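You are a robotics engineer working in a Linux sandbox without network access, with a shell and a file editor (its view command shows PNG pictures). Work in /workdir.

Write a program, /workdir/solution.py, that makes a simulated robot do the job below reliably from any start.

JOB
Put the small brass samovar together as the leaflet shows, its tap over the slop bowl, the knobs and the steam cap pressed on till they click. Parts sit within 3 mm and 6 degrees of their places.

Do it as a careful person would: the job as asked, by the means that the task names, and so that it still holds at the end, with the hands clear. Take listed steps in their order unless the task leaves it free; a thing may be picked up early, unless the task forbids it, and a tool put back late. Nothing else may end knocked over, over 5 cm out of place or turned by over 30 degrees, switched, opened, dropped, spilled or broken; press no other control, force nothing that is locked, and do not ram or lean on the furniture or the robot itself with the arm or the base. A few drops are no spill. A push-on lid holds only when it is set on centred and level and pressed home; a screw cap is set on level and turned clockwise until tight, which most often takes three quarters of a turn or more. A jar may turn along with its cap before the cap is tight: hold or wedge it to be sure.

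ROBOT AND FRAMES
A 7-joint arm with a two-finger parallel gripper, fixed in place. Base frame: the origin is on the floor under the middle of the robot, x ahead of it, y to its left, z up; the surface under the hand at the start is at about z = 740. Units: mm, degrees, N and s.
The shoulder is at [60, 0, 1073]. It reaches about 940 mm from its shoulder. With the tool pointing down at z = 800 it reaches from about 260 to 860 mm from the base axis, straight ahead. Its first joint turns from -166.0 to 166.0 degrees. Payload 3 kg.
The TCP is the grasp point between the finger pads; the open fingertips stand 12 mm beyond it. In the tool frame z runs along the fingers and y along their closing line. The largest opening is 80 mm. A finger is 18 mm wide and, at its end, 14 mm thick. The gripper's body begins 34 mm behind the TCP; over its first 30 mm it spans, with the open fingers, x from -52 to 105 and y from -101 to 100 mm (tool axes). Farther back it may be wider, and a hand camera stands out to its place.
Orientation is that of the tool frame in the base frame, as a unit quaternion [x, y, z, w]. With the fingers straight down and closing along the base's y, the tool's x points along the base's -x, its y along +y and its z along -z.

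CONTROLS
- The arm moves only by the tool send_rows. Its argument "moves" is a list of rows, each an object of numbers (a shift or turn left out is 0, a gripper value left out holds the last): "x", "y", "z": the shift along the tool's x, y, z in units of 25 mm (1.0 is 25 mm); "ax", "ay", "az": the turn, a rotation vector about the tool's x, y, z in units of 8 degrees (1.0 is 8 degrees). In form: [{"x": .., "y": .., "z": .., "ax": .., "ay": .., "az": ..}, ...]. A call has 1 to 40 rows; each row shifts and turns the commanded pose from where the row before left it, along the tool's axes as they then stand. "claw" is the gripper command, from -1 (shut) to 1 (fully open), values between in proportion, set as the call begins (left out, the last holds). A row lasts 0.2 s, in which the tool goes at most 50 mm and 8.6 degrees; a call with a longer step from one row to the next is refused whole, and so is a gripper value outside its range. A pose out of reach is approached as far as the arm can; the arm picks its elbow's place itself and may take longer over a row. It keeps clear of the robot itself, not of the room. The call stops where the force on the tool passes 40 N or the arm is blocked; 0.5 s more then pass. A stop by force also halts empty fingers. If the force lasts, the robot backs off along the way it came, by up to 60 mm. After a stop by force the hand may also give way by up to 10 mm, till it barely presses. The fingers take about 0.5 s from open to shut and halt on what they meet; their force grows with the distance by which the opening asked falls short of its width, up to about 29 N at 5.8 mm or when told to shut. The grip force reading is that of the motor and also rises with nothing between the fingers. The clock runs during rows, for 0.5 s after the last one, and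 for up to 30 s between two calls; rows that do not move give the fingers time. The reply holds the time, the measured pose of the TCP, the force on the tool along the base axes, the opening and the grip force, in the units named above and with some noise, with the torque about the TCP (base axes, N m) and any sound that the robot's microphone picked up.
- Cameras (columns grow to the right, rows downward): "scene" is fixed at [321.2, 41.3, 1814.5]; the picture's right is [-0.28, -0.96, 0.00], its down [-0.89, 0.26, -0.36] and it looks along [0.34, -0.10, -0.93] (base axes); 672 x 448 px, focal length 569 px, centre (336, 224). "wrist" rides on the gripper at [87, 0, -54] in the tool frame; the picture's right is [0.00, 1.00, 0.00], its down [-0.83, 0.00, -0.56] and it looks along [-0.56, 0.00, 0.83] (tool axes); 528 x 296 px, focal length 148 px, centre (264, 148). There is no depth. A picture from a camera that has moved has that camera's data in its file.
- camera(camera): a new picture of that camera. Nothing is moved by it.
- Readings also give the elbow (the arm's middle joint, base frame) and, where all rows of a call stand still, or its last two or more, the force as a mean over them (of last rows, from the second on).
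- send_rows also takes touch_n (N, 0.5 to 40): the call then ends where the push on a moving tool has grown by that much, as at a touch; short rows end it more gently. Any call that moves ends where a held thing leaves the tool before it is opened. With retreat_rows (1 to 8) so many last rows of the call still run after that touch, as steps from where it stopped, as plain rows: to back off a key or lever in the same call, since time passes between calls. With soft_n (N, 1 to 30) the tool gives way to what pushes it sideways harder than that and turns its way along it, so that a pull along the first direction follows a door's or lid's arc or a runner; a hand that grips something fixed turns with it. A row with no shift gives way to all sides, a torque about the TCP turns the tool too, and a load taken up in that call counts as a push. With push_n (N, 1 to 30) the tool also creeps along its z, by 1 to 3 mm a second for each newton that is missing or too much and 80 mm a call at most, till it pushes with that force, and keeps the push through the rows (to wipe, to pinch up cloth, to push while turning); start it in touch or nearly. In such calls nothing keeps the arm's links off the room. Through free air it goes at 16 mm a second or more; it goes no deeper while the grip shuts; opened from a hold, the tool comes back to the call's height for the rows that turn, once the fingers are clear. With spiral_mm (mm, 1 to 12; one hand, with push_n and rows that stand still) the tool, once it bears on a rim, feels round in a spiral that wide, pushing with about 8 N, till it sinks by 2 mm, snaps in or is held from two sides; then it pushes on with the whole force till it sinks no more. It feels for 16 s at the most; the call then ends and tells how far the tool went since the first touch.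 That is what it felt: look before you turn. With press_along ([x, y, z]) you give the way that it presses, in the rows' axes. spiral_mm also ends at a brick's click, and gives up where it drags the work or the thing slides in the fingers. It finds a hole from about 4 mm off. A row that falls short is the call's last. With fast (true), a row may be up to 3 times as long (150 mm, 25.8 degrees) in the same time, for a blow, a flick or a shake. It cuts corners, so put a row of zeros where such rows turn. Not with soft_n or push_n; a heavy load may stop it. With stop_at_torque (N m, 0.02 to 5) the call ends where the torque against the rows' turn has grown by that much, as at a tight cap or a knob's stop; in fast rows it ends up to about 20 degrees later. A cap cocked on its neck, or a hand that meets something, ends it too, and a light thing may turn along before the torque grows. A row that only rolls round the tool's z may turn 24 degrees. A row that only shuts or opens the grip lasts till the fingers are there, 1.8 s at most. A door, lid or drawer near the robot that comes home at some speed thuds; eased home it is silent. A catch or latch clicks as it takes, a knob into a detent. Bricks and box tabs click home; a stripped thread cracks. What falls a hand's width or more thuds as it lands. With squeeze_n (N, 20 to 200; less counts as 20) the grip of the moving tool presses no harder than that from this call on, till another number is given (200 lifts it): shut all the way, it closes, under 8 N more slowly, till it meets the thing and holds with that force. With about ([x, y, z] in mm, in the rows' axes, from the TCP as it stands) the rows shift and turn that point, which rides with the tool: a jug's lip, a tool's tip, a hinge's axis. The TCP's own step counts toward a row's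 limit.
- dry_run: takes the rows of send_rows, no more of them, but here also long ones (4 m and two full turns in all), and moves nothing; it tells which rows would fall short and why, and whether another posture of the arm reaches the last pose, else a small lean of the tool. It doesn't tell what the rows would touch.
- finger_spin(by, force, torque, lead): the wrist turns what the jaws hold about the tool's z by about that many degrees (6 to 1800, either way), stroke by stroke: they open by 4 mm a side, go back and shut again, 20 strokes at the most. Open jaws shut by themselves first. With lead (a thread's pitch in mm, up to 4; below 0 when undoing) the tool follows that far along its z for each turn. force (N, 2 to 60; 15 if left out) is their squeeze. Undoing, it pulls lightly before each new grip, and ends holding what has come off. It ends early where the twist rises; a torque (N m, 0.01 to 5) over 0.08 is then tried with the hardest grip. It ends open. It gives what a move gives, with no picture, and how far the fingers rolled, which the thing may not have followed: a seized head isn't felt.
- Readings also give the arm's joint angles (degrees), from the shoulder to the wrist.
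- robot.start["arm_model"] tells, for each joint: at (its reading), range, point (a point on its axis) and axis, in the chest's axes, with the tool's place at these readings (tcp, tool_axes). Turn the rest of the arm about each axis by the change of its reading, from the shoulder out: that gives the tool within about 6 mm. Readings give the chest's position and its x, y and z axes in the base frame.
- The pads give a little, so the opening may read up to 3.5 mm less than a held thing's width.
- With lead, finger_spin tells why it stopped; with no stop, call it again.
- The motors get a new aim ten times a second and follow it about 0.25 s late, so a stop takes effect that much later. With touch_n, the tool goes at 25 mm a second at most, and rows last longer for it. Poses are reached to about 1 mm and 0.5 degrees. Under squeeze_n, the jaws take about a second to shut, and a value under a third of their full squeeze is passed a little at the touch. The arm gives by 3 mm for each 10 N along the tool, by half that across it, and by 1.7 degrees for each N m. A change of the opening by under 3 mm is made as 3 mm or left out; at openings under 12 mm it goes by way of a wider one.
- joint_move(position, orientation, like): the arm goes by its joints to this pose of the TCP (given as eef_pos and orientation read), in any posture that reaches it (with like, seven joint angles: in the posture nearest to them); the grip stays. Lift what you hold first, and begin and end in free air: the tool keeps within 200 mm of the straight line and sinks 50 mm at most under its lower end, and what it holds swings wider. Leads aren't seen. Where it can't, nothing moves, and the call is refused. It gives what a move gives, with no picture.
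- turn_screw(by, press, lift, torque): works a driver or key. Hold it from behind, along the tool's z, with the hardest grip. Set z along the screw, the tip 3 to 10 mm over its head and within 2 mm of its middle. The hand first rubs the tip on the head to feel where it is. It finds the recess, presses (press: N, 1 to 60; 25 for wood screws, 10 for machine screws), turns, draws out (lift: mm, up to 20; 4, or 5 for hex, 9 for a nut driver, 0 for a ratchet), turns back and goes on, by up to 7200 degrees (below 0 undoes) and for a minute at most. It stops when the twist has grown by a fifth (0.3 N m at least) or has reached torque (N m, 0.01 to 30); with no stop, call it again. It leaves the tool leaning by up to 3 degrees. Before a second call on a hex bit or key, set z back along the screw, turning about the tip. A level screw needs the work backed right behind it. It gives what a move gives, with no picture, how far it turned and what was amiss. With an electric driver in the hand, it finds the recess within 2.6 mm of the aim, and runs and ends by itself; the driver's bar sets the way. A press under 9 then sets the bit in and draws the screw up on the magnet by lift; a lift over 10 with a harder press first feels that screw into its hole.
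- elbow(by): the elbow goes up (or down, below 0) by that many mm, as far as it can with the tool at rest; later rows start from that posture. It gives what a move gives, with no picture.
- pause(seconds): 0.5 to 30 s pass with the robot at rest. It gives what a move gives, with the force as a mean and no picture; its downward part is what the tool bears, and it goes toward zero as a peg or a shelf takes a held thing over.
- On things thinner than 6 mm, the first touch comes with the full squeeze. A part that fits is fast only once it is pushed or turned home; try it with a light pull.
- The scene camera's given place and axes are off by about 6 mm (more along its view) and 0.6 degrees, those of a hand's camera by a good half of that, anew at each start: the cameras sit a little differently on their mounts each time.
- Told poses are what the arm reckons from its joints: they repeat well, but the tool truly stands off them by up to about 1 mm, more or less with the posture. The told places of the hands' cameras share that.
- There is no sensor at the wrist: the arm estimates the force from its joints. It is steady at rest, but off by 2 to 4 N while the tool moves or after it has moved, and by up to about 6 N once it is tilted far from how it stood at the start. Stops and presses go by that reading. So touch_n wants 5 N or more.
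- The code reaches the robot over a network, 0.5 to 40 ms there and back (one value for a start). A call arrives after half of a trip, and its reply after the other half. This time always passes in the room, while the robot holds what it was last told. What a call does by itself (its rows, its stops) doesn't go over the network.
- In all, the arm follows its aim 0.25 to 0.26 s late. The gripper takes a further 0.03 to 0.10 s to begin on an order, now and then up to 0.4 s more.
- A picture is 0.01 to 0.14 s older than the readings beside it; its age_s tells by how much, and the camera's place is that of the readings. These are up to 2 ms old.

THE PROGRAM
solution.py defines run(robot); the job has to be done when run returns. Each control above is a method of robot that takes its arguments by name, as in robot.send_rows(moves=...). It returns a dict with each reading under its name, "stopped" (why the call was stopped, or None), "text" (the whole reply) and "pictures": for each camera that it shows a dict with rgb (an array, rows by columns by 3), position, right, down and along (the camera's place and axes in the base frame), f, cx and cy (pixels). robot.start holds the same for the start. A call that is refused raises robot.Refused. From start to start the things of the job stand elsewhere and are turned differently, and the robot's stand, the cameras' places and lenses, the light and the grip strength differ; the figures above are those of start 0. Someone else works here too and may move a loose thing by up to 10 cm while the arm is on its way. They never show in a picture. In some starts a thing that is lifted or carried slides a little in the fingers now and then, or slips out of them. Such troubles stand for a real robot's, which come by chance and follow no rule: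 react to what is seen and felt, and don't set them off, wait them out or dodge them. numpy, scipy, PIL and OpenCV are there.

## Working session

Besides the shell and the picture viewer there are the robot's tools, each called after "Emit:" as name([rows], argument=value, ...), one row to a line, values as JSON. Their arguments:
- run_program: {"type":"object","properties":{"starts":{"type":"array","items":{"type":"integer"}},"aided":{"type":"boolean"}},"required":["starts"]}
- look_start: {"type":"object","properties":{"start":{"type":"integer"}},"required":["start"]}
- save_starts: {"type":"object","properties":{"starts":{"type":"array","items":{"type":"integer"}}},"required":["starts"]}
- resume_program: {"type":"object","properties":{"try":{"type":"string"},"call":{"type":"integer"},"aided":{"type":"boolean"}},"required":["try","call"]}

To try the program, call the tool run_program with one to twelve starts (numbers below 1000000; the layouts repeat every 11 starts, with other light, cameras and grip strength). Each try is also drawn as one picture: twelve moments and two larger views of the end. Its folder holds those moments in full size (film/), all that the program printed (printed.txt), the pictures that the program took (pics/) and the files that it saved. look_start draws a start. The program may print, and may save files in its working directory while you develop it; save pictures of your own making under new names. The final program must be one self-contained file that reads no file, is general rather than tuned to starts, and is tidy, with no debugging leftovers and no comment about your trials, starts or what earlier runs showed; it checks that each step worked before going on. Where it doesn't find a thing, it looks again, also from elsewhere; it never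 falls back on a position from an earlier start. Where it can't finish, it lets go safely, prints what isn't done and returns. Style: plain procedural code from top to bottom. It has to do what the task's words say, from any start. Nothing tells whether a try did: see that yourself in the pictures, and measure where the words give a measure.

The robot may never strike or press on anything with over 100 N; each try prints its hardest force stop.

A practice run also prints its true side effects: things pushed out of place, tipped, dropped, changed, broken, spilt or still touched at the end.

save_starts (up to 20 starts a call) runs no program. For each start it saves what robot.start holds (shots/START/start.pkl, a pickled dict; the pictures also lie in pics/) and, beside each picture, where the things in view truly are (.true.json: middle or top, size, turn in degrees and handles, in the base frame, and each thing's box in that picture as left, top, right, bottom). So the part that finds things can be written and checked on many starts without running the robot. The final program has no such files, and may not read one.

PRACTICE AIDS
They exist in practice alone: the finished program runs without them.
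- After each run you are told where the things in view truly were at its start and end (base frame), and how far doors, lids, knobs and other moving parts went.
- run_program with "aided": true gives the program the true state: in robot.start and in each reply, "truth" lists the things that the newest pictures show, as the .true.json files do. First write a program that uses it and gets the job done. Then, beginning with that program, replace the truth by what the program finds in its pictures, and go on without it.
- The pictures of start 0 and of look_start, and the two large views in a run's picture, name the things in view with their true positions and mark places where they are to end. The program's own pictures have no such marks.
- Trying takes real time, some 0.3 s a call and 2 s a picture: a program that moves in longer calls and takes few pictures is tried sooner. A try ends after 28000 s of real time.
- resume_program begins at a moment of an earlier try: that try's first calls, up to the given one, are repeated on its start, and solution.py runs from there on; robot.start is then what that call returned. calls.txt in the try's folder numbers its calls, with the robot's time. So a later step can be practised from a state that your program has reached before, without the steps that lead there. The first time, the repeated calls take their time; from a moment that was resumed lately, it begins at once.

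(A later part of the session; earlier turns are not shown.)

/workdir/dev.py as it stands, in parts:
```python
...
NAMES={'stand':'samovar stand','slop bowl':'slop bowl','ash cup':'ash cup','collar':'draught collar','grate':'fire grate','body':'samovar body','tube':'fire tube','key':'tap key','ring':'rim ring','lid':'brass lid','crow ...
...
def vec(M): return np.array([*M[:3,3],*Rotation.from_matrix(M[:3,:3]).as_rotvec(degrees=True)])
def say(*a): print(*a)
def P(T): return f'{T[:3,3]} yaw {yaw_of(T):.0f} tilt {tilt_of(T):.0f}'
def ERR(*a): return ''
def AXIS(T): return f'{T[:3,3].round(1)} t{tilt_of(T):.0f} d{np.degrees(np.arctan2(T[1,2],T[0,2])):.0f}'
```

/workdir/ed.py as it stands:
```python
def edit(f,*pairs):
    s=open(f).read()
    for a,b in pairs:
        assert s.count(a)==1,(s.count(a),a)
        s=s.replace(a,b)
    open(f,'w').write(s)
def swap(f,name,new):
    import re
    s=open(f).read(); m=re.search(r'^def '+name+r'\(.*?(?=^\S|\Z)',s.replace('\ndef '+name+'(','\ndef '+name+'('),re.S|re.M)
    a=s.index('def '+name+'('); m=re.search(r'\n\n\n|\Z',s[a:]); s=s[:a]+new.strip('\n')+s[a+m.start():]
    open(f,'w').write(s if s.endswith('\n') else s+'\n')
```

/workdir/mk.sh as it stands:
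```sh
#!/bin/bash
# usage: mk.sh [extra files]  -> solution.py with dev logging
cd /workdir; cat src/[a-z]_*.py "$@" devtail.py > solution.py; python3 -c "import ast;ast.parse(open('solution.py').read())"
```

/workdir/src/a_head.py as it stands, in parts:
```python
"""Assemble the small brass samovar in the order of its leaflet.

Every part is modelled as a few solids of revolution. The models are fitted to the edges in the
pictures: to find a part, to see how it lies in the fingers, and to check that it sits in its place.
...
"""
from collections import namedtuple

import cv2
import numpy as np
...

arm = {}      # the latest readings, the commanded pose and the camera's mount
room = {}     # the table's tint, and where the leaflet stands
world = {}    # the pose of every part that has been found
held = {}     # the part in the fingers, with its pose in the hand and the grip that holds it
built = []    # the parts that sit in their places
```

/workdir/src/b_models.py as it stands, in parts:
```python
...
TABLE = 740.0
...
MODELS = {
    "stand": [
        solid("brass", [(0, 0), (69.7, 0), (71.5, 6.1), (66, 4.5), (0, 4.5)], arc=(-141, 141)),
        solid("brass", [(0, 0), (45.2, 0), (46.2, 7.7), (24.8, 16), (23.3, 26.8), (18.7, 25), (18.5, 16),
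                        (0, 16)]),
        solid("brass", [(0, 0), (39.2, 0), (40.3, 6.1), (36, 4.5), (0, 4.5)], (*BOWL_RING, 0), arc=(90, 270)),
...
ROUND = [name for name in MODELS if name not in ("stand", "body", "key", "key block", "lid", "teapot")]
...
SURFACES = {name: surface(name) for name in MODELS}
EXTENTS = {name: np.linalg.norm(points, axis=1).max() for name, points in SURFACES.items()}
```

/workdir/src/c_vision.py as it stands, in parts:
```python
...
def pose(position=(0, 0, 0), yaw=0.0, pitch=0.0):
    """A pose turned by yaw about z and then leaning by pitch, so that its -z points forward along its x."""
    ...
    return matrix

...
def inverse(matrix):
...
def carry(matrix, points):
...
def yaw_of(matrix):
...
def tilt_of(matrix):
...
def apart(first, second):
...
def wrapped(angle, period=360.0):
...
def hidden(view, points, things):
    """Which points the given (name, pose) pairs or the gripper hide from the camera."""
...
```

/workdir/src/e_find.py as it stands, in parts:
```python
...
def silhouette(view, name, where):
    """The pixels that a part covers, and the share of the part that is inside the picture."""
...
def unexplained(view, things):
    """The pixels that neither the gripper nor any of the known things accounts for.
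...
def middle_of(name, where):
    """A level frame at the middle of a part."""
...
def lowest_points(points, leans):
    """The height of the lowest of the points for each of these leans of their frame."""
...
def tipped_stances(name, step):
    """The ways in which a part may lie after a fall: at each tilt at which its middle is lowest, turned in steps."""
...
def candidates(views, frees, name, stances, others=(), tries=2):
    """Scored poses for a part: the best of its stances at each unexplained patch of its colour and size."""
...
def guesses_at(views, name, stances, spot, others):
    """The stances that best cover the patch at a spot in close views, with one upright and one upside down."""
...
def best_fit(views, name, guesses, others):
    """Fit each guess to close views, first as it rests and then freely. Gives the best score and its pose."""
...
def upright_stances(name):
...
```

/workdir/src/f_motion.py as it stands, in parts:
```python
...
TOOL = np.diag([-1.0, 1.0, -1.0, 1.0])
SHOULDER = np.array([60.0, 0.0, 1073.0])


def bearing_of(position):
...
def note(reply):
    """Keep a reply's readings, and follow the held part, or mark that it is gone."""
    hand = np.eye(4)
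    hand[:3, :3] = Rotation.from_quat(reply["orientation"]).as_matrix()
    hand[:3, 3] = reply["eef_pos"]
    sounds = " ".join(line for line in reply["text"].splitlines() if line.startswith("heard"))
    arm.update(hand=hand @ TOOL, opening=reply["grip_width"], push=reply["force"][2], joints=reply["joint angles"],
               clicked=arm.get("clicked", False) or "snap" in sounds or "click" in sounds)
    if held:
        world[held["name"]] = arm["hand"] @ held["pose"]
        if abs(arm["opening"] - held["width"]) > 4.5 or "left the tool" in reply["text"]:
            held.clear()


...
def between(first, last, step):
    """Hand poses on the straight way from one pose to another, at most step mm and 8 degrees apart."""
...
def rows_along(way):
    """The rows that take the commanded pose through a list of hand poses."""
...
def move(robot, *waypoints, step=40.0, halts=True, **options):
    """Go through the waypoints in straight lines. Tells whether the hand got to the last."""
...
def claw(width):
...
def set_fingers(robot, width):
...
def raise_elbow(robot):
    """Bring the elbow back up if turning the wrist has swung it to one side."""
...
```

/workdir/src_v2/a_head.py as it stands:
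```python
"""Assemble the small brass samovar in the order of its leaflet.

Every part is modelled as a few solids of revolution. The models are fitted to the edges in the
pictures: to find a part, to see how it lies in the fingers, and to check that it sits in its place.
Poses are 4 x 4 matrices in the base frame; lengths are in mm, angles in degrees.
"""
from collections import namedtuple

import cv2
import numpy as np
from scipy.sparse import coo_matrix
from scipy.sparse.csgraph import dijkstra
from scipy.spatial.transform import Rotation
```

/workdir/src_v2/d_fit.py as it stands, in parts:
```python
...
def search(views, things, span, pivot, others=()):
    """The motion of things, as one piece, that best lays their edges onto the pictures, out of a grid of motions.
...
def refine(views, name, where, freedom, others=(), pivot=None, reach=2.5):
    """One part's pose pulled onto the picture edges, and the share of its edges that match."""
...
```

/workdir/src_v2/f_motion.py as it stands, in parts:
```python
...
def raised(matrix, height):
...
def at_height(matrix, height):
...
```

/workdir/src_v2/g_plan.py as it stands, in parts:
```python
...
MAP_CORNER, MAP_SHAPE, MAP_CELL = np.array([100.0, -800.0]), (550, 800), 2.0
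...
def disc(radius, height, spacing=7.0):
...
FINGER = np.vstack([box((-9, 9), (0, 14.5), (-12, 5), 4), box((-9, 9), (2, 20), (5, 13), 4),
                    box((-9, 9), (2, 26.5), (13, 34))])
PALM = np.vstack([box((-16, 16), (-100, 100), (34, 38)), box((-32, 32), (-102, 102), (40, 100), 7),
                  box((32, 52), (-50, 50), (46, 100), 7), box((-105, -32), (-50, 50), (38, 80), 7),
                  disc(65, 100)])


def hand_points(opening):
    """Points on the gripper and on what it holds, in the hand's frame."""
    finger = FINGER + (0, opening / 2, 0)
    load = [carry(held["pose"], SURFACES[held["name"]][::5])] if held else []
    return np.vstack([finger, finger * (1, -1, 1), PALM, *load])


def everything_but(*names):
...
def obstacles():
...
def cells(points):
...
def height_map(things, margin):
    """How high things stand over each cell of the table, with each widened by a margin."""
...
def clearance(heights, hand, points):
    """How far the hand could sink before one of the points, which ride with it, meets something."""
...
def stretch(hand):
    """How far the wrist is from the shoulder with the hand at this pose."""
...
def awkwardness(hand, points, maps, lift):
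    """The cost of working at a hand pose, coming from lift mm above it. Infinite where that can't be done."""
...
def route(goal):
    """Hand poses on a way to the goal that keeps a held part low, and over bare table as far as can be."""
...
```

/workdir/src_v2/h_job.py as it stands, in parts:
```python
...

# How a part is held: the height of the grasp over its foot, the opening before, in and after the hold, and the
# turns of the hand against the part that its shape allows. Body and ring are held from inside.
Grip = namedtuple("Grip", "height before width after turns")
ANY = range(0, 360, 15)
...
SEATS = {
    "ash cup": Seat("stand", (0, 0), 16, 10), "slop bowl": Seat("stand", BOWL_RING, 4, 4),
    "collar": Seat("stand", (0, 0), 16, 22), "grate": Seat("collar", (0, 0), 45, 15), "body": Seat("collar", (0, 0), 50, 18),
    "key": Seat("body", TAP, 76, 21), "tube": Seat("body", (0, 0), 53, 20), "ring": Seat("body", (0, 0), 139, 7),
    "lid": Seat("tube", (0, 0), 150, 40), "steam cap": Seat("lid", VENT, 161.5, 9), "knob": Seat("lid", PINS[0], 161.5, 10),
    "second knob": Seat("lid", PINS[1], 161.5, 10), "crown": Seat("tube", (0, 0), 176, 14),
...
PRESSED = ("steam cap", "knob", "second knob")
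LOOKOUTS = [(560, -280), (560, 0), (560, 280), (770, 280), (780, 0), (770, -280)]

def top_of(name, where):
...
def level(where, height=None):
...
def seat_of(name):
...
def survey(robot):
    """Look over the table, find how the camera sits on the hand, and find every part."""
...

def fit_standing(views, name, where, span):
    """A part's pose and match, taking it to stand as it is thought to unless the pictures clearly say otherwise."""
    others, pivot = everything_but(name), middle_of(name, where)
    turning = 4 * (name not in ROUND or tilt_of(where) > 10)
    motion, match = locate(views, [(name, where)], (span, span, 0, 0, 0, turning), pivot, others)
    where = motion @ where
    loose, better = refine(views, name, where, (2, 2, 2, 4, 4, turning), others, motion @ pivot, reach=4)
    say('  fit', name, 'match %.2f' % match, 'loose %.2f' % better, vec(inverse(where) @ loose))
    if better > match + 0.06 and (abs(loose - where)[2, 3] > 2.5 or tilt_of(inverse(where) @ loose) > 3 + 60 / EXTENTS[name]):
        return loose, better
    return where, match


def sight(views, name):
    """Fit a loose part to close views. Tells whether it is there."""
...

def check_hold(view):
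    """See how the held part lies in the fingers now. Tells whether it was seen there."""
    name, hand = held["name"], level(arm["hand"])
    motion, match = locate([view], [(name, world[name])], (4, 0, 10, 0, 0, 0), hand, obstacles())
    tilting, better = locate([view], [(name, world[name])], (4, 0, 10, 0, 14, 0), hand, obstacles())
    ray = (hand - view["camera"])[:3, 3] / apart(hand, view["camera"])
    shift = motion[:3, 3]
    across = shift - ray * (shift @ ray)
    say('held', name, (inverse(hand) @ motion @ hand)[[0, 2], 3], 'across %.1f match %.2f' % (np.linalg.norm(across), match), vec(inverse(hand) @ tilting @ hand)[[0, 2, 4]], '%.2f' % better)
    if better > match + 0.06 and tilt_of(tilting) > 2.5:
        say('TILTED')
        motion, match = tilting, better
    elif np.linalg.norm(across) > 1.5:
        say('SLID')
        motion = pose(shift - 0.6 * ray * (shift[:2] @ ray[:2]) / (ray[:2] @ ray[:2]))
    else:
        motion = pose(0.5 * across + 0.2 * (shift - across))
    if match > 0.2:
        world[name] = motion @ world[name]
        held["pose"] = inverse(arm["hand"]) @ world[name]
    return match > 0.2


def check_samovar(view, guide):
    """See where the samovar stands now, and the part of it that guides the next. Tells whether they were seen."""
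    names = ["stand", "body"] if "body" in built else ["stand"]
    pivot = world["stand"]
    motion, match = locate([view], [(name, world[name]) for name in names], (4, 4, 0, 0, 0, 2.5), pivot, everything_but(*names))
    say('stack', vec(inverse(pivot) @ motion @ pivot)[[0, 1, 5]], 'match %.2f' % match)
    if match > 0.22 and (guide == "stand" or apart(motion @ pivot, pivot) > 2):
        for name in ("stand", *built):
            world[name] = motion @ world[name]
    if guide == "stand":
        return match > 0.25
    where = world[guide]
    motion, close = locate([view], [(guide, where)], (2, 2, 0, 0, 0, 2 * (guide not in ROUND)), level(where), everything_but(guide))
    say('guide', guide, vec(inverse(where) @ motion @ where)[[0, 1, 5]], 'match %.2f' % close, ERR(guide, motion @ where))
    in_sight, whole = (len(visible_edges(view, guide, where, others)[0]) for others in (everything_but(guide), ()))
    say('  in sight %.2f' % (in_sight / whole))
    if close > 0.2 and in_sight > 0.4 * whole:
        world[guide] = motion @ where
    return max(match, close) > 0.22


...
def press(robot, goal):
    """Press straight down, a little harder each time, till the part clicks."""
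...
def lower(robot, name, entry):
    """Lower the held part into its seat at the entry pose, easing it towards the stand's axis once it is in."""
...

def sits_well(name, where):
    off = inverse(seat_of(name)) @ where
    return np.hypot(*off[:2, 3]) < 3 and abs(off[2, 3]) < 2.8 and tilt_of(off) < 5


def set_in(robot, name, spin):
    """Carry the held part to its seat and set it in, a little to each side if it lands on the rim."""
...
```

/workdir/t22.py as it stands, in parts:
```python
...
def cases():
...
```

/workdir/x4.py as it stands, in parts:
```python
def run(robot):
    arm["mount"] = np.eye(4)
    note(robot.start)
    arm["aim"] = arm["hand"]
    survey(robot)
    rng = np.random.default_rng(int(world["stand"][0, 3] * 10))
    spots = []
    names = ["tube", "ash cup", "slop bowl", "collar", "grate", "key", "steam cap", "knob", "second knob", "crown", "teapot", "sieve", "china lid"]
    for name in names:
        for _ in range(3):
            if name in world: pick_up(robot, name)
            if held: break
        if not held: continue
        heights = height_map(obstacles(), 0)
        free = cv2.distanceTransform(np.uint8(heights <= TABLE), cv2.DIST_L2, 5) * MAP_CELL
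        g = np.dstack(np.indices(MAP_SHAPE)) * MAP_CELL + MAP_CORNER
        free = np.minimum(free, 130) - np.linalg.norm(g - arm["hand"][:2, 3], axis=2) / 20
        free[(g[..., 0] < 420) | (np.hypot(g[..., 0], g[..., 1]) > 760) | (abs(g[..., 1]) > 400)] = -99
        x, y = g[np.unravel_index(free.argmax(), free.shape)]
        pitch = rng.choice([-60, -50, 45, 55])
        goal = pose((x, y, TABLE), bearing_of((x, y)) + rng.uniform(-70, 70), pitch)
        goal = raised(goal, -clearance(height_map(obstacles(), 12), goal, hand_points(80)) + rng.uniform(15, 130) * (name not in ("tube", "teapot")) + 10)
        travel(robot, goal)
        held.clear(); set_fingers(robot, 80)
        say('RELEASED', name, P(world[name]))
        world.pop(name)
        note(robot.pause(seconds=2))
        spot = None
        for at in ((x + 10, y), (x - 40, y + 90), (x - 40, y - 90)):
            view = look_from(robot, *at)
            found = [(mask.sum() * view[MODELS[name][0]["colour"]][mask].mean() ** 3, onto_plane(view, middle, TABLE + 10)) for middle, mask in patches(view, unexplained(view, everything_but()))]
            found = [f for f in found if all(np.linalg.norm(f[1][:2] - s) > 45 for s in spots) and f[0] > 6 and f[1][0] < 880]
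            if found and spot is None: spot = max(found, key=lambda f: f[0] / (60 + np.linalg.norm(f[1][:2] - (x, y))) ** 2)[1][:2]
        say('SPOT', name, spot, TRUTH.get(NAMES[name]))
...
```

View /workdir/pics/a.png

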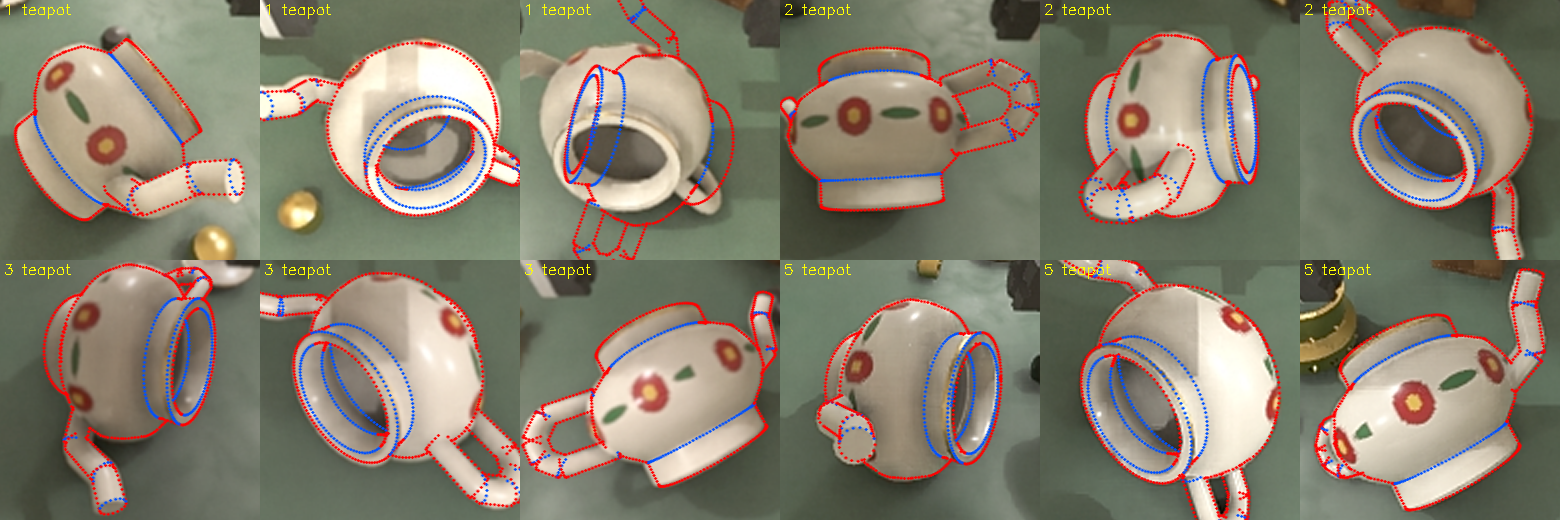

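```bash
cd /workdir && python3 - <<'E'
from ed import *
s=open('src/h_job.py').read()
def fn(name):
    a=s.index('def '+name+'('); b=s.find('\n\n\n',a); return s[a:b if b>0 else None].rstrip('\n')+'\n\n\n'
tables=s[s.index('# How a part is held'):s.index('LOOKOUTS =')]
tables=tables.replace('Grip = namedtuple("Grip", "height before width after turns")','Handling = namedtuple("Handling", "height before width after turns")').replace('GRIPS =','HANDLING =').replace('Grip(','Handling(')
look='''# ---------------------------------------------------------------- the leaflet

'''+tables+'''

'''+fn('top_of')+fn('level')+fn('seat_of')+fn('sits_well')+'''def over_seat(name, where, within):
    return "stand" in world and SEATS[name].guide in world and apart(level(where, 0), level(seat_of(name), 0)) < within


# ---------------------------------------------------------------- looking for parts

LOOKOUTS = [(560, -280), (560, 0), (560, 280), (770, 280), (780, 0), (770, -280)]
OUTSKIRTS = [(620, -520), (400, -400), (380, -130), (380, 130), (400, 400), (620, 520)]


'''+fn('survey')+'''def viewpoint(hand, heights):
    """The nearest hand pose to this one that is in reach and clear of everything."""
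    hand = hand.copy()
    for _ in range(40):
        clear = raised(hand, max(0, 15 - clearance(heights, hand, hand_points(80))))
        if stretch(clear) < 700:
            break
        hand[:2, 3] *= 0.985
    return clear


def look_from(robot, hand):
    travel(robot, viewpoint(hand, height_map(obstacles(), 12)))
    raise_elbow(robot)
    return look(robot)


def look_round(robot, name, spot):
    """Close views of a part at a spot, from the three sides from which it is seen best."""
    heights, sides = height_map(obstacles(), 12), []
    for turn in range(-90, 151, 30):
        hand = viewpoint(pose(spot, bearing_of(spot) + turn) @ pose((20, 0, 25 + EXTENTS[name] / 2)), heights)
        eye = {"camera": hand @ pose(CAMERA), "hand": None}
        sides.append((apart(hand, pose(spot)) + 300 * hidden(eye, np.array([spot]), everything_but(name))[0], turn, hand))
    three = min((three for three in combinations(sides, 3) if np.diff([turn for _, turn, _ in three]).min() >= 60),
                key=lambda three: sum(cost for cost, _, _ in three) - min(three[2][1] - three[0][1], 210) / 4)
    return [look_from(robot, hand) for _, _, hand in three]


def inspect(robot, name, rough):
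    """Find how a part lies near a rough pose: on the table, on the samovar or in its seat. Tells whether it is there."""
    spot, others = middle_of(name, rough)[:3, 3], everything_but(name)
    world[name] = rough
    views = look_round(robot, name, spot)
    del world[name]
    guesses = guesses_at(views, name, upright_stances(name) + tipped_stances(name, 20), spot, others)
    if over_seat(name, rough, 60):
        guesses += [raised(seat_of(name), share * SEATS[name].depth) for share in (0, 0.5, 1)]
    score, where = best_fit(views, name, guesses, others)
    say('inspect', name, 'at', spot, '%.2f' % score, AXIS(where), TRUTH.get(NAMES[name]))
    if score > 0.45:
        world[name] = where
    return name in world


def search_for(robot, name):
    """Find a part that isn't where it was: look round its last place, then all over the table."""
    last = world.pop(name, None)
    spots = [] if last is None else [last[:2, 3] + offset for offset in ((10, 0), (-40, 90), (-40, -90))]
    stances = upright_stances(name) + (tipped_stances(name, 60) if name in SEATS else [])
    views, inspected = [], []
    for count, (x, y) in enumerate(spots + LOOKOUTS + OUTSKIRTS):
        views = views[-3:] + [look_from(robot, pose((x, y, TABLE + 190), bearing_of((x, y)) / 2))]
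        if count == 0:
            continue
        frees = [unexplained(view, everything_but()) for view in views]
        found = candidates(views, frees, name, stances, everything_but())
        say('search', name, [(round(float(s), 2), AXIS(w)) for s, w in found[:3]])
        if name not in SEATS and found and found[0][0] > 0.55:
            world[name] = found[0][1]
            return True
        likely = [where for score, where in found[:3] if score > 0.3 and name in SEATS]
        if count == 2 and spots and name in SEATS and over_seat(name, last, 60):
            likely.append(seat_of(name))
        for where in likely:
            if all(apart(middle_of(name, where), place) > 25 for place in inspected):
                inspected.append(middle_of(name, where))
                if inspect(robot, name, where):
                    return True
    return False


def find_again(robot, name):
    """Search for a thing, and take what stands on it to have gone along."""
    in_block = "key" in world and "key block" in world and apart(world["key"], raised(world["key block"], 6)) < 10
    if in_block and name in ("key", "key block"):
        name, riders = "key block", ["key"]
    else:
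        riders = list(built) if name == "stand" else []
    last = world.get(name)
    riding = {rider: inverse(last) @ world.pop(rider) for rider in riders}
    found = search_for(robot, name)
    if riders:
        world.setdefault(name, last)
        world.update({rider: world[name] @ where for rider, where in riding.items()})
    return found


def gone_from(view):
    """The loose things at whose places a view shows the bare table."""
    gone = []
    for name, where in everything_but("key", *built):
        mask, inside = silhouette(view, name, where)
        seen = mask & view["clear"] & view["plain"]
        if inside * seen.sum() > 0.7 * mask.sum() > 40 and view["thing"][seen].mean() < 0.25:
            gone.append(name)
    return gone


'''+fn('fit_standing')+fn('sight')
take='''# ---------------------------------------------------------------- taking a part

# A grip: the hand's pose in the part's frame, the opening before, in and after the hold, and the turn about
# the vertical with which the part is then set in its seat.
Grip = namedtuple("Grip", "hold before width after spin")


def top_grips(name):
    """The grips on a part that stands, each with what it costs to set the part in its seat with it."""
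    how, seat = HANDLING[name], seat_of(name)
    maps, points = seat_maps(name), hand_points(how.after)
    spins = ANY if name in ROUND else (0, 180) if name == "key" else (0,)
    for pitch in (0, 4, 8, 12, 16, 20, 24, 28, 32, 38, 44, 50, -8, -16, -24, -32, -40):
        height = how.height - 12 + 12 * np.cos(np.radians(pitch)) + 9 * np.sin(np.radians(abs(pitch)))
        placing = {turn: awkwardness(seat @ pose((0, 0, height + 2), turn, pitch), points, maps, SEATS[name].depth + 45)
                   for turn in {(turn + spin) % 360 for turn in how.turns for spin in spins}}
        for turn in how.turns:
            spin = min(spins, key=lambda spin: placing[(turn + spin) % 360])
            yield placing[(turn + spin) % 360], Grip(pose((0, 0, height), turn, pitch), *how[1:4], spin)


def seat_maps(name):
    return [height_map(everything_but(name, SEATS[name].guide), margin) for margin in (2, 10)]


def pad_contact(name, hold):
    """The width at which the pads take a part with this hold, and how far off their middle they touch it."""
    x, y, z = carry(inverse(hold), SURFACES[name]).T
    on_pads = (abs(x) < 7.5) & (z > -10) & (z < 4) & (abs(y) < 30)
    half = abs(y[on_pads]).max(initial=0)
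    if half < 5 or z.max() > 30 or ((abs(x) < 10) & (z > -13) & (abs(abs(y) - half - 4) < 3.2)).any():
        return 0, np.inf
    touching = on_pads & (abs(y) > half - 0.4)
    return 2 * half, np.hypot(x[touching].mean(), z[touching].mean() + 2)


def standing_pose(name, grip):
    """The hand's pose over the origin that rests a held part on the table, as nearly upright as the hand allows."""
    leans = np.arange(-88, 89, 2)
    heights = -lowest_points(carry(inverse(grip.hold), SURFACES[name]), leans)
    tilts = np.degrees(np.arccos(np.clip(lowest_points(grip.hold[None, 2, :3], leans), -1, 1)))
    best = np.argmin(tilts + 1000 * (heights + lowest_points(gripper_points(grip.after), leans) < 2))
    return pose((0, 0, TABLE + heights[best]), 0, leans[best])


def side_grips(name):
    """The grips across the axis of a tipped part, with the closing line level, each with what it costs to go on:
    the key is then put straight into the tap, and anything else is stood up on the table."""
    where, maps = world[name], seat_maps(name)
    own, floor = height_map([(name, where)], 2), carry(where, SURFACES[name])[:, 2].min()
    direction = np.degrees(np.arctan2(where[1, 2], where[0, 2]))
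    yaws = range(0, 360, 30) if tilt_of(where) > 172 else (direction, direction + 180)
    heights = [38] if name == "key" else np.arange(top_of(name, np.eye(4)) + 4, -8, -3)
    for yaw, lean, height in product(yaws, range(-64, 33, 4), heights):
        hand = pose(carry(where, (0, 0, height)), yaw, lean)
        hand = raised(hand, max(0, floor + 1.5 - carry(hand, gripper_points(0))[:, 2].min()))
        width, off = pad_contact(name, inverse(where) @ hand)
        spare = 10 if name == "teapot" else 18
        if off > 7 or clearance(own, hand, gripper_points(width + spare)) < 1:
            continue
        grip = Grip(inverse(where) @ hand, width + spare, width, width + 10, 0)
        if name == "key":
            for spin in (0, 180):
                goal = raised(seat_of(name), 2) @ pose(yaw=spin) @ grip.hold
                yield off / 3 + awkwardness(goal, gripper_points(grip.after), maps, 60), grip._replace(spin=spin)
        else:
            down = standing_pose(name, grip)
            yield off / 3 + tilt_of(down @ inverse(grip.hold)) / 3 + (tilt_of(down) ** 2 + lean ** 2) / 1500, grip


def tipped(name):
    return tilt_of(world[name]) > 25


def plan(robot, name):
    """The best grip with which a part can be taken, or None."""
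    where = world[name]
    beside = everything_but(name, SEATS[name].guide if over_seat(name, where, 12) else name)
    maps, options = [height_map(beside, margin) for margin in (4, 14)], []
    for cost, grip in side_grips(name) if tipped(name) else top_grips(name):
        if cost < np.inf:
            options.append((cost + awkwardness(where @ grip.hold, gripper_points(grip.before), maps, 70), grip))
    options = sorted((option for option in options if option[0] < np.inf), key=lambda option: option[0])
    say('plan', name, len(options), [('%.2f' % cost, P(where @ grip.hold), grip.spin, round(grip.width, 1)) for cost, grip in options[:1]])
    spread = [options[k][1] for k in (0, 1, 2, 4, 8, 15, 25, 40, 60, 90, 130, 200) if k < len(options)]
    return next((grip for grip in spread if in_reach(robot, where @ grip.hold)), None)


def pick_up(robot, name):
    """Take a part; whether that worked shows in held."""
    grip = plan(robot, name)
    if grip is None:
        find_again(robot, name)
        return
    over = max(top_of(name, world[name]) + 24 - (world[name] @ grip.hold)[2, 3], 24)
    travel(robot, raised(world[name] @ grip.hold, over + 45), claw=claw(grip.before))
    raise_elbow(robot)
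    far, planned = look(robot), world[name]
    gone = gone_from(far) or ([] if sight([far], name) else [name])
    if gone:
        say('GONE', gone)
        find_again(robot, gone[0])
        return
    if Rotation.from_matrix((inverse(planned) @ world[name])[:3, :3]).magnitude() > np.radians(8):
        return
    move(robot, raised(world[name] @ grip.hold, over), step=15.0)
    planned = world[name]
    if not sight([far, look(robot)], name) or apart(planned, world[name]) > 3:
        return
    goal = world[name] @ grip.hold
    move(robot, raised(goal, over - 6), step=6.0)
    move(robot, goal, step=4.0, touch_n=9)
    if arm["hand"][2, 3] < goal[2, 3] + 3:
        if set_fingers(robot, 80 if grip.before < grip.width else 0) and abs(arm["opening"] - grip.width) < 3.5:
            turning = name not in ROUND or tipped(name)
            where, match = refine([look(robot)], name, world[name], (1, 1, 0, 0, 0, turning), everything_but(name),
                                  middle_of(name, world[name]))
            held.update(name=name, pose=inverse(arm["hand"]) @ where, grip=grip._replace(width=arm["opening"]))
            say('gripped', name, arm["opening"], 'match %.2f' % match, vec(held["pose"] @ grip.hold), ERR(name, where))
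            move(robot, raised(arm["aim"], 25 if name == "key" else 8), step=6.0)
            if not held:
                find_again(robot, name)
            return
        say('MISSED', name, arm["opening"], grip.width)
        set_fingers(robot, grip.before)
    move(robot, raised(arm["aim"], over), step=10.0)
    find_again(robot, name)


def let_go(robot):
    """Open the fingers and lift them clear of the part."""
    name, opening = held["name"], held["grip"].after
    held.clear()
    set_fingers(robot, opening)
    sunk = top_of(name, world[name]) - carry(arm["hand"], gripper_points(opening))[:, 2].min()
    move(robot, at_height(arm["aim"], arm["hand"][2, 3] + max(sunk + 10, 10)), step=6.0)


def put_down(robot):
    """Stand the held part on a free spot of the table, as nearly upright as the hand allows, and see how it ends up."""
    name, points = held["name"], hand_points(held["grip"].after)
    down = standing_pose(name, held["grip"]._replace(hold=inverse(held["pose"])))
    maps, options = [height_map(obstacles(), margin) for margin in (4, 14)], []
    room_round = cv2.distanceTransform(np.uint8(maps[0] <= TABLE), cv2.DIST_L2, 5) * MAP_CELL
    for spot in product(range(440, 761, 40), range(-400, 401, 40)):
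        cost = (np.linalg.norm(spot - arm["hand"][:2, 3]) + 6 * max(0, 140 - room_round[cells(np.array([spot]))][0])) / 150
        for yaw in range(0, 360, 30):
            hand = pose((*spot, 0), yaw) @ down
            options.append((cost + awkwardness(raised(hand, 3), points, maps, 70), hand))
    options = sorted((option for option in options if option[0] < np.inf), key=lambda option: option[0])
    goal = next((hand for _, hand in options[:240:12] if in_reach(robot, hand)), None)
    say('put down', name, goal is not None and (P(goal), 'tilt %.0f' % tilt_of(goal @ held["pose"])))
    if goal is not None:
        travel(robot, raised(goal, 20), step=20.0)
        if held and check_hold(look(robot)):
            goal = raised(goal, TABLE - carry(goal @ held["pose"], SURFACES[name])[:, 2].min())
    if held:
        move(robot, at_height(arm["aim"], TABLE + 12) if goal is None else raised(goal, -1.5), step=2.5, touch_n=6)
    if held:
        let_go(robot)
        travel(robot, pose((*world[name][:2, 3], top_of(name, world[name]) + 80), yaw_of(arm["hand"])), claw=1.0)
        if inspect(robot, name, world[name]):
            return
    set_fingers(robot, 80)
    find_again(robot, name)


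'''
job='''# ---------------------------------------------------------------- setting a part in its seat

'''+fn('check_hold')+fn('check_samovar')+fn('press')+fn('lower')+'''def set_in(robot, name):
    """Carry the held part to its seat and set it in, a little to each side if it lands on the rim."""
    seat, spin = SEATS[name], pose(yaw=held["grip"].spin)
    for dx, dy in ((0, 0), (0, 0), (1.3, 0), (-1.3, 0), (0, 1.3), (0, -1.3), (1.6, 1.6), (-1.6, 1.6), (-1.6, -1.6), (1.6, -1.6)):
        hover = raised(seat_of(name) @ spin @ inverse(held["pose"]), seat.depth + 14)
        if tilt_of(inverse(hover) @ arm["hand"]) > 30:
            travel(robot, hover, step=20.0)
        elif np.linalg.norm((hover - arm["hand"])[:2, 3]) > 12:
            move(robot, *route(hover), step=20.0, halts=False)
            raise_elbow(robot)
        else:
            move(robot, at_height(arm["aim"], hover[2, 3]), hover, step=6.0)
        if not held:
            return False
        view = look(robot)
        if apart(arm["hand"], hover) > 6 or not check_hold(view):
            continue
        if not check_samovar(view, seat.guide):
            find_again(robot, "stand")
        elif lower(robot, name, pose((dx, dy, 0)) @ seat_of(name) @ spin) and held:
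            say('lowered', (dx, dy), vec(inverse(seat_of(name)) @ world[name])[:3], arm["push"])
            return True
        say('SHORT', (dx, dy), vec(inverse(seat_of(name)) @ world[name])[:3], arm["push"])
        if not held:
            return False
    return False


def put_in_place(robot, name):
    """Set the held part in its seat, let go and see how it sits."""
    if set_in(robot, name):
        let_go(robot)
        where = level(world[name], seat_of(name)[2, 3])
        move(robot, at_height(arm["aim"], top_of(name, where) + 45), step=12.0, claw=claw(50 if name in PRESSED else 80))
        world[name], match = fit_standing([look(robot)], name, where, 2)
        say('placed', name, vec(inverse(seat_of(name)) @ world[name])[:3], 'match %.2f' % match, ERR(name, world[name]))
        if arm["clicked"] or match > 0.18 and sits_well(name, world[name]) or inspect(robot, name, where):
            return
    elif held:
        say('WOULD NOT GO IN', name, P(world[name]))
        put_down(robot)
        return
    say('DROPPED', name, name in world and P(world[name]))
    set_fingers(robot, 80)
    find_again(robot, name)


def press_home(robot, name):
    """Press a part that sits on its pin home with the shut fingers. Tells whether it clicked or is down all the way."""
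    top = top_of(name, world[name]) + 12
    on_top = pose((*world[name][:2, 3], top_of(name, seat_of(name)) + 12), bearing_of(world[name][:3, 3]))
    travel(robot, at_height(on_top, top + 25), claw=-1.0)
    move(robot, at_height(on_top, top + 6), step=4.0)
    move(robot, on_top, step=2.0, touch_n=8)
    press(robot, on_top)
    home = arm["clicked"] or abs(arm["hand"][2, 3] - on_top[2, 3]) < 1.5
    move(robot, at_height(arm["aim"], top + 40), step=6.0)
    set_fingers(robot, 80)
    return home


# ---------------------------------------------------------------- the job

def install(robot, name):
    """Get a part into its place, from wherever it is or falls. Tells whether it sits there."""
    arm["clicked"] = False
    for _ in range(12):
        if name not in world and not find_again(robot, name):
            return False
        where = world[name]
        if name in PRESSED and over_seat(name, where, 4) and tilt_of(where) < 20 and where[2, 3] > seat_of(name)[2, 3] - 3:
            if arm["clicked"] or press_home(robot, name):
                world[name] = seat_of(name)
                return True
            inspect(robot, name, where)
        elif sits_well(name, where):
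            return True
        else:
            lying = tipped(name) and name != "key"
            pick_up(robot, name)
            arm["clicked"] = False
            if held and lying:
                put_down(robot)
            elif held:
                put_in_place(robot, name)
    return False


def run(robot):
    arm["mount"] = np.eye(4)
    note(robot.start)
    arm["aim"] = arm["hand"]
    survey(robot)
    say('survey', vec(arm["mount"]), [name for name in MODELS if name not in world])
    if "stand" in world or search_for(robot, "stand"):
        for name in SEATS:
            if not install(robot, name):
                break
            built.append(name)
    travel(robot, pose((450, 0, TABLE + 330)), claw=1.0)
    if len(built) < len(SEATS):
        print("Not done:", ", ".join(name for name in SEATS if name not in built))
'''
import os; os.remove('src/h_job.py')
open('src/h_look.py','w').write(look); open('src/i_take.py','w').write(take); open('src/j_job.py','w').write(job)
edit('src/h_look.py',('''    return np.hypot(*off[:2, 3]) < 3 and abs(off[2, 3]) < 2.8 and tilt_of(off) < 5''','''    turned = 0 if name in ROUND else abs(wrapped(yaw_of(off), 180 if name == "key" else 360))
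    return np.hypot(*off[:2, 3]) < 3 and abs(off[2, 3]) < 2.8 and tilt_of(off) < 5 and turned < 5'''))
edit('src/a_head.py',('from collections import namedtuple\n','from collections import namedtuple\nfrom itertools import combinations, product\n'))
edit('src/f_motion.py',('held["width"]','held["grip"].width'),('SHOULDER = np.array([60.0, 0.0, 1073.0])\n','SHOULDER = np.array([60.0, 0.0, 1073.0])\nCAMERA = (-87.0, 0.0, 54.0)\n'))
edit('src/g_plan.py',('disc(65, 100)])','disc(65, 100), disc(120, 170, 12)])'),
('''def hand_points(opening):
    """Points on the gripper and on what it holds, in the hand's frame."""
    finger = FINGER + (0, opening / 2, 0)
    load = [carry(held["pose"], SURFACES[held["name"]][::5])] if held else []
    return np.vstack([finger, finger * (1, -1, 1), PALM, *load])
''','''def gripper_points(opening):
    """Points on the gripper and the wrist, in the hand's frame."""
    finger = FINGER + (0, opening / 2, 0)
    return np.vstack([finger, finger * (1, -1, 1), PALM])


def hand_points(opening):
    """Points on the gripper and on what it holds, in the hand's frame."""
    load = [carry(held["pose"], SURFACES[held["name"]][::5])] if held else []
    return np.vstack([gripper_points(opening), *load])
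'''))
swap('src/g_plan.py','travel','''
def way_over(goal):
    """The corners of a way to the goal that leads over everything."""
    points, heights = hand_points(80), height_map(obstacles(), 12)
    top = max(hand[2, 3] - clearance(heights, hand, points) + 20 for hand in between(arm["hand"], goal, 14.0))
    top = max(top, arm["hand"][2, 3], goal[2, 3])
    return [at_height(arm["aim"], top), at_height(goal, top), goal]


def travel(robot, goal, **options):
    return move(robot, *way_over(goal), **options)


def in_reach(robot, goal):
    """Whether the joints let a leaning hand travel to a pose. Where they let an upright one go is known."""
    if tilt_of(goal) < 30:
        return True
    up, over, _ = way_over(goal)
    across = between(up, over, 40.0)
    way = [arm["aim"], up, *across[::len(across) // 30 + 1], over, goal]
    return "every row is in reach" in robot.dry_run(moves=rows_along(way))["text"]
''')
E
cat > t24.py <<'E'
from t22 import *
import cProfile
res={**pickle.load(open('res12.pkl','rb')),**pickle.load(open('res35.pkl','rb')),**pickle.load(open('resx.pkl','rb'))}
in_reach=lambda r,g: True
import dev; dev.in_reach=in_reach
for s,n,V,spot,others in cases():
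    if not re.search(sys.argv[1],f'{s} {n}') or tilt_of(res[s,n])<25: continue
    room.update(pickle.load(open(f'runs/024_start{s}/room.pkl','rb'))); world.clear(); world.update(others)
    for m in SEATS:
        if m==n: break
        world[m]=seat_of(m)
    world[n]=res[s,n]; t0=time.time(); g=plan(None,n)
    if g:
        d=standing_pose(n,g); print('   ',s,AXIS(res[s,n]),'h',g.hold[:3,3].round(1),'off %.1f'%pad_contact(n,g.hold)[1],'down lean %.0f tilt %.0f'%(np.degrees(np.arctan2(-d[0,2],d[2,2])),tilt_of(d@inverse(g.hold))),'%.1fs'%(time.time()-t0))
E
python3 t24.py . 2>&1 | sed -E 's/\s+/ /g' | cut -c1-140
```

```text
plan tube 458 [('5.97', '[441.59 409.19 758.69] yaw 115 tilt 16', 0, np.float64(37.4))]
 1 [401. 496.2 758.7] t90 d-65 h [ 0. 0. 96.] off 1.4 down lean -74 tilt 0 4.6s
plan collar 1293 [('34.96', '[536.03 326.99 775. ] yaw 60 tilt 32', 0, np.float64(57.7))]
 1 [536. 327. 784.] t180 d180 h [0. 0. 9.] off 1.0 down lean -62 tilt 86 6.2s
plan key 1 [('13.31', '[386.3 285.33 755.52] yaw 63 tilt 16', 180, np.float64(27.2))]
 1 [369.2 252.3 753.7] t102 d63 h [ 9.5 -0. 36. ] off 6.8 down lean 36 tilt 50 0.1s
plan second knob 36 [('8.45', '[ 626.81 -296.38 753.5 ] yaw 20 tilt 0', 0, np.float64(17.7))]
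 1 [ 637.1 -292.7 748. ] t86 d-160 h [ 4.7 0. 11.3] off 3.5 down lean -86 tilt 0 0.5s
plan crown 935 [('36.44', '[ 708.55 -111.71 781. ] yaw -0 tilt 32', 0, np.float64(45.8))]
 1 [ 708.5 -111.7 780. ] t180 d180 h [ 0. 0. -1.] off 4.1 down lean -60 tilt 88 9.4s
plan teapot 0 []
plan tube 405 [('6.15', '[595.9 375.97 758.42] yaw 80 tilt 16', 0, np.float64(37.4))]
 2 [573. 249. 757.1] t89 d80 h [ 0. 0. 129.] off 2.0 down lean 74 tilt 1 3.9s
plan ash cup 170 [('40.18', '[506.08 269.85 757.24] yaw 60 tilt 28', 0, np.float64(36.0))]
 2 [506.1 269.8 762. ] t180 d180 h [0. 0. 4.8] off 2.0 down lean -56 tilt 96 5.2s
plan key 1 [('13.18', '[554.67 81.11 756.39] yaw 51 tilt 16', 180, np.float64(27.2))]
 2 [578.4 109.9 754.1] t101 d-129 h [ 9.4 0. 36.2] off 6.7 down lean -64 tilt 21 0.1s
plan steam cap 141 [('6.06', '[ 480.8 -398. 753.82] yaw -15 tilt 0', 0, np.float64(15.6))]
 2 [ 487.1 -399.6 748.1] t86 d165 h [5.1 1. 6.9] off 2.9 down lean -86 tilt 0 0.5s
plan second knob 281 [('6.57', '[ 441.87 -170.59 753.5 ] yaw -104 tilt 0', 0, np.float64(17.7))]
 2 [ 439.3 -181.3 748. ] t86 d76 h [ 4.7 0. 11.3] off 3.5 down lean -86 tilt 0 0.5s
plan crown 2185 [('35.93', '[447.96 281.83 778. ] yaw 30 tilt 32', 0, np.float64(45.8))]
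 2 [448. 281.8 780. ] t180 d180 h [0. 0. 2.] off 2.5 down lean -60 tilt 88 7.7s
plan teapot 4 [('6.52', '[ 634.18 -272.07 787.12] yaw 86 tilt 4', 0, np.float64(47.4))]
 2 [ 637.8 -217.7 761.9] t65 d-94 h [ 0. -0. 60.] off 5.1 down lean -70 tilt 1 0.4s
plan china lid 265 [('23.35', '[ 511.86 -349.84 765.08] yaw 104 tilt 32', 0, np.float64(47.1))]
 2 [ 508.3 -335.8 763.5] t134 d-76 h [11.2 0.2 9.4] off 6.7 down lean -60 tilt 42 0.5s
plan tube 332 [('5.65', '[460.75 151.89 758.69] yaw 38 tilt 16', 0, np.float64(37.4))]
 3 [373.4 83.4 758.7] t90 d38 h [ -0. 0. 111.] off 1.4 down lean 74 tilt 0 4.3s
plan grate 287 [('35.70', '[742.79 440.11 764.59] yaw 60 tilt 32', 0, np.float64(48.9))]
 3 [742.8 440. 761.6] t178 d-82 h [ 0. -0. -3.] off 3.4 down lean -60 tilt 86 2.3s
plan key 2 [('13.47', '[ 434.63 -262.84 755.52] yaw -87 tilt 16', 180, np.float64(27.2))]
 3 [ 432.5 -225.7 753.7] t102 d-87 h [ 9.5 -0. 36. ] off 6.8 down lean 36 tilt 50 0.1s
plan knob 146 [('6.26', '[ 587.18 -169.08 753.5 ] yaw -45 tilt 0', 0, np.float64(17.7))]
 3 [ 594.9 -176.9 748. ] t86 d135 h [ 4.7 0. 11.3] off 3.5 down lean -86 tilt 0 0.5s
plan second knob 244 [('6.42', '[ 457.82 -429.62 753.5 ] yaw -113 tilt 0', 0, np.float64(17.7))]
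 3 [ 462.1 -419.5 748. ] t86 d-113 h [ 4.7 0. 11.3] off 3.5 down lean 86 tilt 0 0.5s
plan crown 826 [('35.95', '[715.29 178.59 778. ] yaw -0 tilt 32', 0, np.float64(45.8))]
 3 [715.3 178.6 780. ] t180 d180 h [0. 0. 2.] off 2.5 down lean -60 tilt 88 6.3s
plan teapot 4 [('6.93', '[ 535.79 -245.7 787.58] yaw -41 tilt 8', 0, np.float64(47.4))]
 3 [ 577.3 -281.3 762.8] t66 d139 h [ 0. 0. 60.] off 5.2 down lean -70 tilt 4 0.4s
plan sieve 384 [('5.83', '[ 661.29 -425.55 764.17] yaw 94 tilt 16', 0, np.float64(46.6))]
 3 [ 659. -388.5 756.3] t78 d-86 h [ 0. 0. 38.] off 1.6 down lean -62 tilt 0 1.1s
plan tube 858 [('5.90', '[325.38 338.97 758.25] yaw 31 tilt 20', 0, np.float64(37.4))]
 5 [432.9 404.7 759.4] t91 d-149 h [ 0. 0. 126.] off 1.5 down lean -70 tilt 1 3.3s
plan collar 486 [('36.56', '[655.37 93.77 788.68] yaw 0 tilt 32', 0, np.float64(59.1))]
 5 [655.4 93.7 785.7] t179 d-59 h [ 0. -0. -3.] off 2.0 down lean -62 tilt 87 4.7s
plan key 1 [('13.31', '[548.56 170.6 755.52] yaw 41 tilt 16', 180, np.float64(27.2))]
 5 [520.7 146. 753.7] t102 d41 h [ 9.5 0. 36. ] off 6.8 down lean 36 tilt 50 0.1s
plan steam cap 195 [('6.96', '[ 524.38 -332.14 753.5 ] yaw -28 tilt 0', 0, np.float64(15.6))]
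 5 [ 518.7 -329.1 747.8] t90 d-28 h [ 5.7 -0. 6.5] off 3.4 down lean 88 tilt 2 0.4s
plan knob 94 [('8.45', '[ 428.58 -170.37 757.24] yaw 37 tilt 28', 0, np.float64(17.7))]
 5 [ 442.1 -160.1 748. ] t86 d-143 h [ 8. -0. 17.6] off 6.1 down lean -54 tilt 4 0.4s
plan second knob 0 []
plan teapot 0 []
plan sieve 181 [('4.83', '[ 635.91 -396.01 764.17] yaw 21 tilt 16', 0, np.float64(46.6))]
 5 [ 670.7 -382.9 756.3] t78 d-159 h [ 0. 0. 38.] off 1.6 down lean -62 tilt 0 0.9s
```

```bash
cd /workdir && python3 - <<'E'
from ed import *
swap('src/i_take.py','standing_pose','''
def standing_pose(name, grip):
    """The hand's pose over the origin that rests a held part on the table, as nearly upright as the hand allows.
    Gives it with the tilt that the part is left with."""
    leans = np.arange(-88, 89, 2)
    heights = -lowest_points(carry(inverse(grip.hold), SURFACES[name]), leans)
    tilts = np.degrees(np.arccos(np.clip(lowest_points(grip.hold[None, 2, :3], leans), -1, 1)))
    tilts[heights + lowest_points(gripper_points(grip.after), leans) < 1] = np.inf
    best = np.argmin(tilts + abs(leans) / 100)
    return pose((0, 0, TABLE + heights[best]), 0, leans[best]), tilts[best]
''')
edit('src/i_take.py',('''            down = standing_pose(name, grip)
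            yield off / 3 + tilt_of(down @ inverse(grip.hold)) / 3 +''','''            down, tilt = standing_pose(name, grip)
            yield off / 3 + tilt / 4 +'''),
('down = standing_pose(name, held["grip"]._replace(hold=inverse(held["pose"])))','down = standing_pose(name, held["grip"]._replace(hold=inverse(held["pose"])))[0]'),
('heights = [38] if name == "key" else np.arange(top_of(name, np.eye(4)) + 4, -8, -3)','heights = np.arange(top_of(name, np.eye(4)) + 6, 32 if name == "key" else -8, -5 if name == "tube" else -2)'),
('on_pads = (abs(x) < 7.5) & (z > -10) & (z < 4) & (abs(y) < 30)','on_pads = (abs(x) < 8) & (z > -11) & (z < 4) & (abs(y) < 30.5)'),
('if off > 7 or','if off > 9.5 or'),('range(0, 360, 30) if tilt_of(where) > 172','range(0, 360, 45) if tilt_of(where) > 172'))
edit('t24.py',('d=standing_pose(n,g);','d=standing_pose(n,g)[0];'))
E
cat >> t24.py <<'E'
    else: print('    side grips', sum(c<np.inf for c,g in side_grips(n)), AXIS(res[s,n]), [(m,round(apart(T,world[n]))) for m,T in world.items() if apart(T,world[n])<130])
E
python3 t24.py 'key|knob|cap|teapot|china' 2>&1 | sed -E 's/\s+/ /g; s/np.float64//' | cut -c1-170
```

```text
plan key 90 [('10.93', '[384.39 281.66 755.98] yaw 63 tilt 52', 180, (26.9))]
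 1 [369.2 252.3 753.7] t102 d63 h [ 9.1 -0. 31.8] off 7.2 down lean 36 tilt 14 0.4s
plan second knob 78 [('8.87', '[ 622.12 -298.07 755.52] yaw 20 tilt 16', 0, (17.7))]
 1 [ 637.1 -292.7 748. ] t86 d-160 h [ 6.3 0. 16.4] off 4.8 down lean -56 tilt 14 0.8s
plan teapot 3 [('5.51', '[ 424.89 -223.96 787.25] yaw 16 tilt 4', 0, (47.4))]
 1 [ 478.8 -208.1 761.1] t65 d-164 h [-0. 0. 62.] off 6.6 down lean -62 tilt 1 0.6s
plan key 35 [('13.14', '[553.56 79.76 756.39] yaw 51 tilt 16', 180, (27.2))]
 2 [578.4 109.9 754.1] t101 d-129 h [ 9.7 0. 37.9] off 6.6 down lean -64 tilt 21 0.4s
plan steam cap 283 [('8.03', '[ 470.2 -395.2 757.56] yaw -15 tilt 28', 0, (15.6))]
 2 [ 487.1 -399.6 748.1] t86 d165 h [ 8. 1.6 18.1] off 7.8 down lean -56 tilt 2 0.7s
plan second knob 674 [('8.21', '[ 443.52 -163.81 757.24] yaw -104 tilt 28', 0, (17.7))]
 2 [ 439.3 -181.3 748. ] t86 d76 h [ 7.9 0. 18.6] off 6.8 down lean -56 tilt 2 0.9s
plan teapot 20 [('5.74', '[ 634.05 -273.88 787.96] yaw -94 tilt 12', 0, (47.4))]
 2 [ 637.8 -217.7 761.9] t65 d-94 h [ 0. -0. 62.] off 6.6 down lean 52 tilt 1 0.6s
plan china lid 594 [('19.45', '[ 510.07 -342.83 757.41] yaw 104 tilt 28', 0, (47.2))]
 2 [ 508.3 -335.8 763.5] t134 d-76 h [0.6 0. 9.4] off 1.8 down lean -56 tilt 50 1.0s
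plan key 48 [('11.36', '[ 434.96 -268.49 756.12] yaw -87 tilt 24', 180, (27.2))]
 3 [ 432.5 -225.7 753.7] t102 d-87 h [11.3 -0. 41.4] off 7.6 down lean 40 tilt 38 0.4s
plan knob 316 [('9.73', '[ 583.66 -165.54 754.64] yaw -45 tilt 8', 0, (17.7))]
 3 [ 594.9 -176.9 748. ] t86 d135 h [ 5.5 0. 16.4] off 4.1 down lean -56 tilt 22 0.9s
plan second knob 558 [('8.70', '[ 455.09 -436.05 757.24] yaw 67 tilt 28', 0, (17.7))]
 3 [ 462.1 -419.5 748. ] t86 d-113 h [ 7.9 0. 18.6] off 6.8 down lean -56 tilt 2 0.9s
plan teapot 18 [('5.12', '[ 534.41 -244.52 788.4 ] yaw -41 tilt 0', 0, (47.4))]
 3 [ 577.3 -281.3 762.8] t66 d139 h [ 0. 0. 62.] off 6.3 down lean -66 tilt 0 0.6s
plan key 86 [('10.94', '[545.47 167.86 755.98] yaw 41 tilt 52', 180, (26.9))]
 5 [520.7 146. 753.7] t102 d41 h [ 9.1 0. 31.8] off 7.2 down lean 36 tilt 14 0.4s
plan steam cap 427 [('14.07', '[ 528.78 -334.5 754.1 ] yaw 152 tilt 4', 0, (15.6))]
 5 [ 518.7 -329.1 747.8] t90 d-28 h [ 6.3 0. 11.5] off 4.7 down lean -54 tilt 32 1.2s
plan knob 210 [('8.01', '[ 427.79 -170.97 757.24] yaw 37 tilt 28', 0, (17.7))]
 5 [ 442.1 -160.1 748. ] t86 d-143 h [ 7.9 -0. 18.6] off 6.8 down lean -56 tilt 2 1.1s
plan second knob 0 []
 side grips 0 [ 462.4 -220.9 747.1] t86 d-15 [('second knob', 0)]
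plan teapot 8 [('5.39', '[ 531.75 -182.65 788.59] yaw -35 tilt 0', 0, (47.4))]
 5 [ 577.6 -215.1 762.4] t65 d145 h [ 0. 0. 62.] off 6.7 down lean -66 tilt 1 0.6s
```

```bash
cd /workdir && python3 - <<'E'
from ed import *
edit('src/i_take.py',('''carry(where, SURFACES[name])[:, 2].min()
    direction''','''max(carry(where, SURFACES[name])[:, 2].min(), TABLE)
    direction'''),('yield off / 3 + tilt / 4 +','yield (off / 4) ** 2 + tilt / 12 + max(tilt - 10, 0) / 4 +'),('yield off / 3 + awkwardness','yield (off / 4) ** 2 + awkwardness'))
s=open('x4.py').read()
a=s.index('    names = ['); b=s.index('    for name in names:'); c=s.index("        world.pop(name)")
s=s[:a]+'''    names = {792: ["knob", "crown", "teapot", "ash cup"], 771: ["grate", "second knob", "tube", "china lid"], 751: ["steam cap", "sieve", "collar", "knob"], 693: ["tube", "steam cap", "slop bowl", "teapot"]}
    names = names[min(names, key=lambda x: abs(x + 36 - world["stand"][0, 3]))]
    for m in ("collar", "body", "tube", "lid", "crown", "teapot", "sieve"): SEATS.update({k: v._replace(guide="stand") for k, v in SEATS.items()})
'''+s[b:c]+'''        find_again(robot, name)
        for k in range(6):
            if name not in world or not tipped(name): break
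            pick_up(robot, name)
            if held: put_down(robot)
        say('RESULT', name, k, name in world and AXIS(world[name]), TRUTH.get(NAMES[name]))
'''
s=s.replace('''    for m in ("collar", "body", "tube", "lid", "crown", "teapot", "sieve"): SEATS''','    SEATS').replace("rng.choice([-60, -50, 45, 55])","rng.choice([-70, -60, 60, 70])").replace("rng.uniform(15, 130)","rng.uniform(5, 60)")
open('x5.py','w').write(s)
E
./mk.sh x5.py
```

```text
(no output)
```

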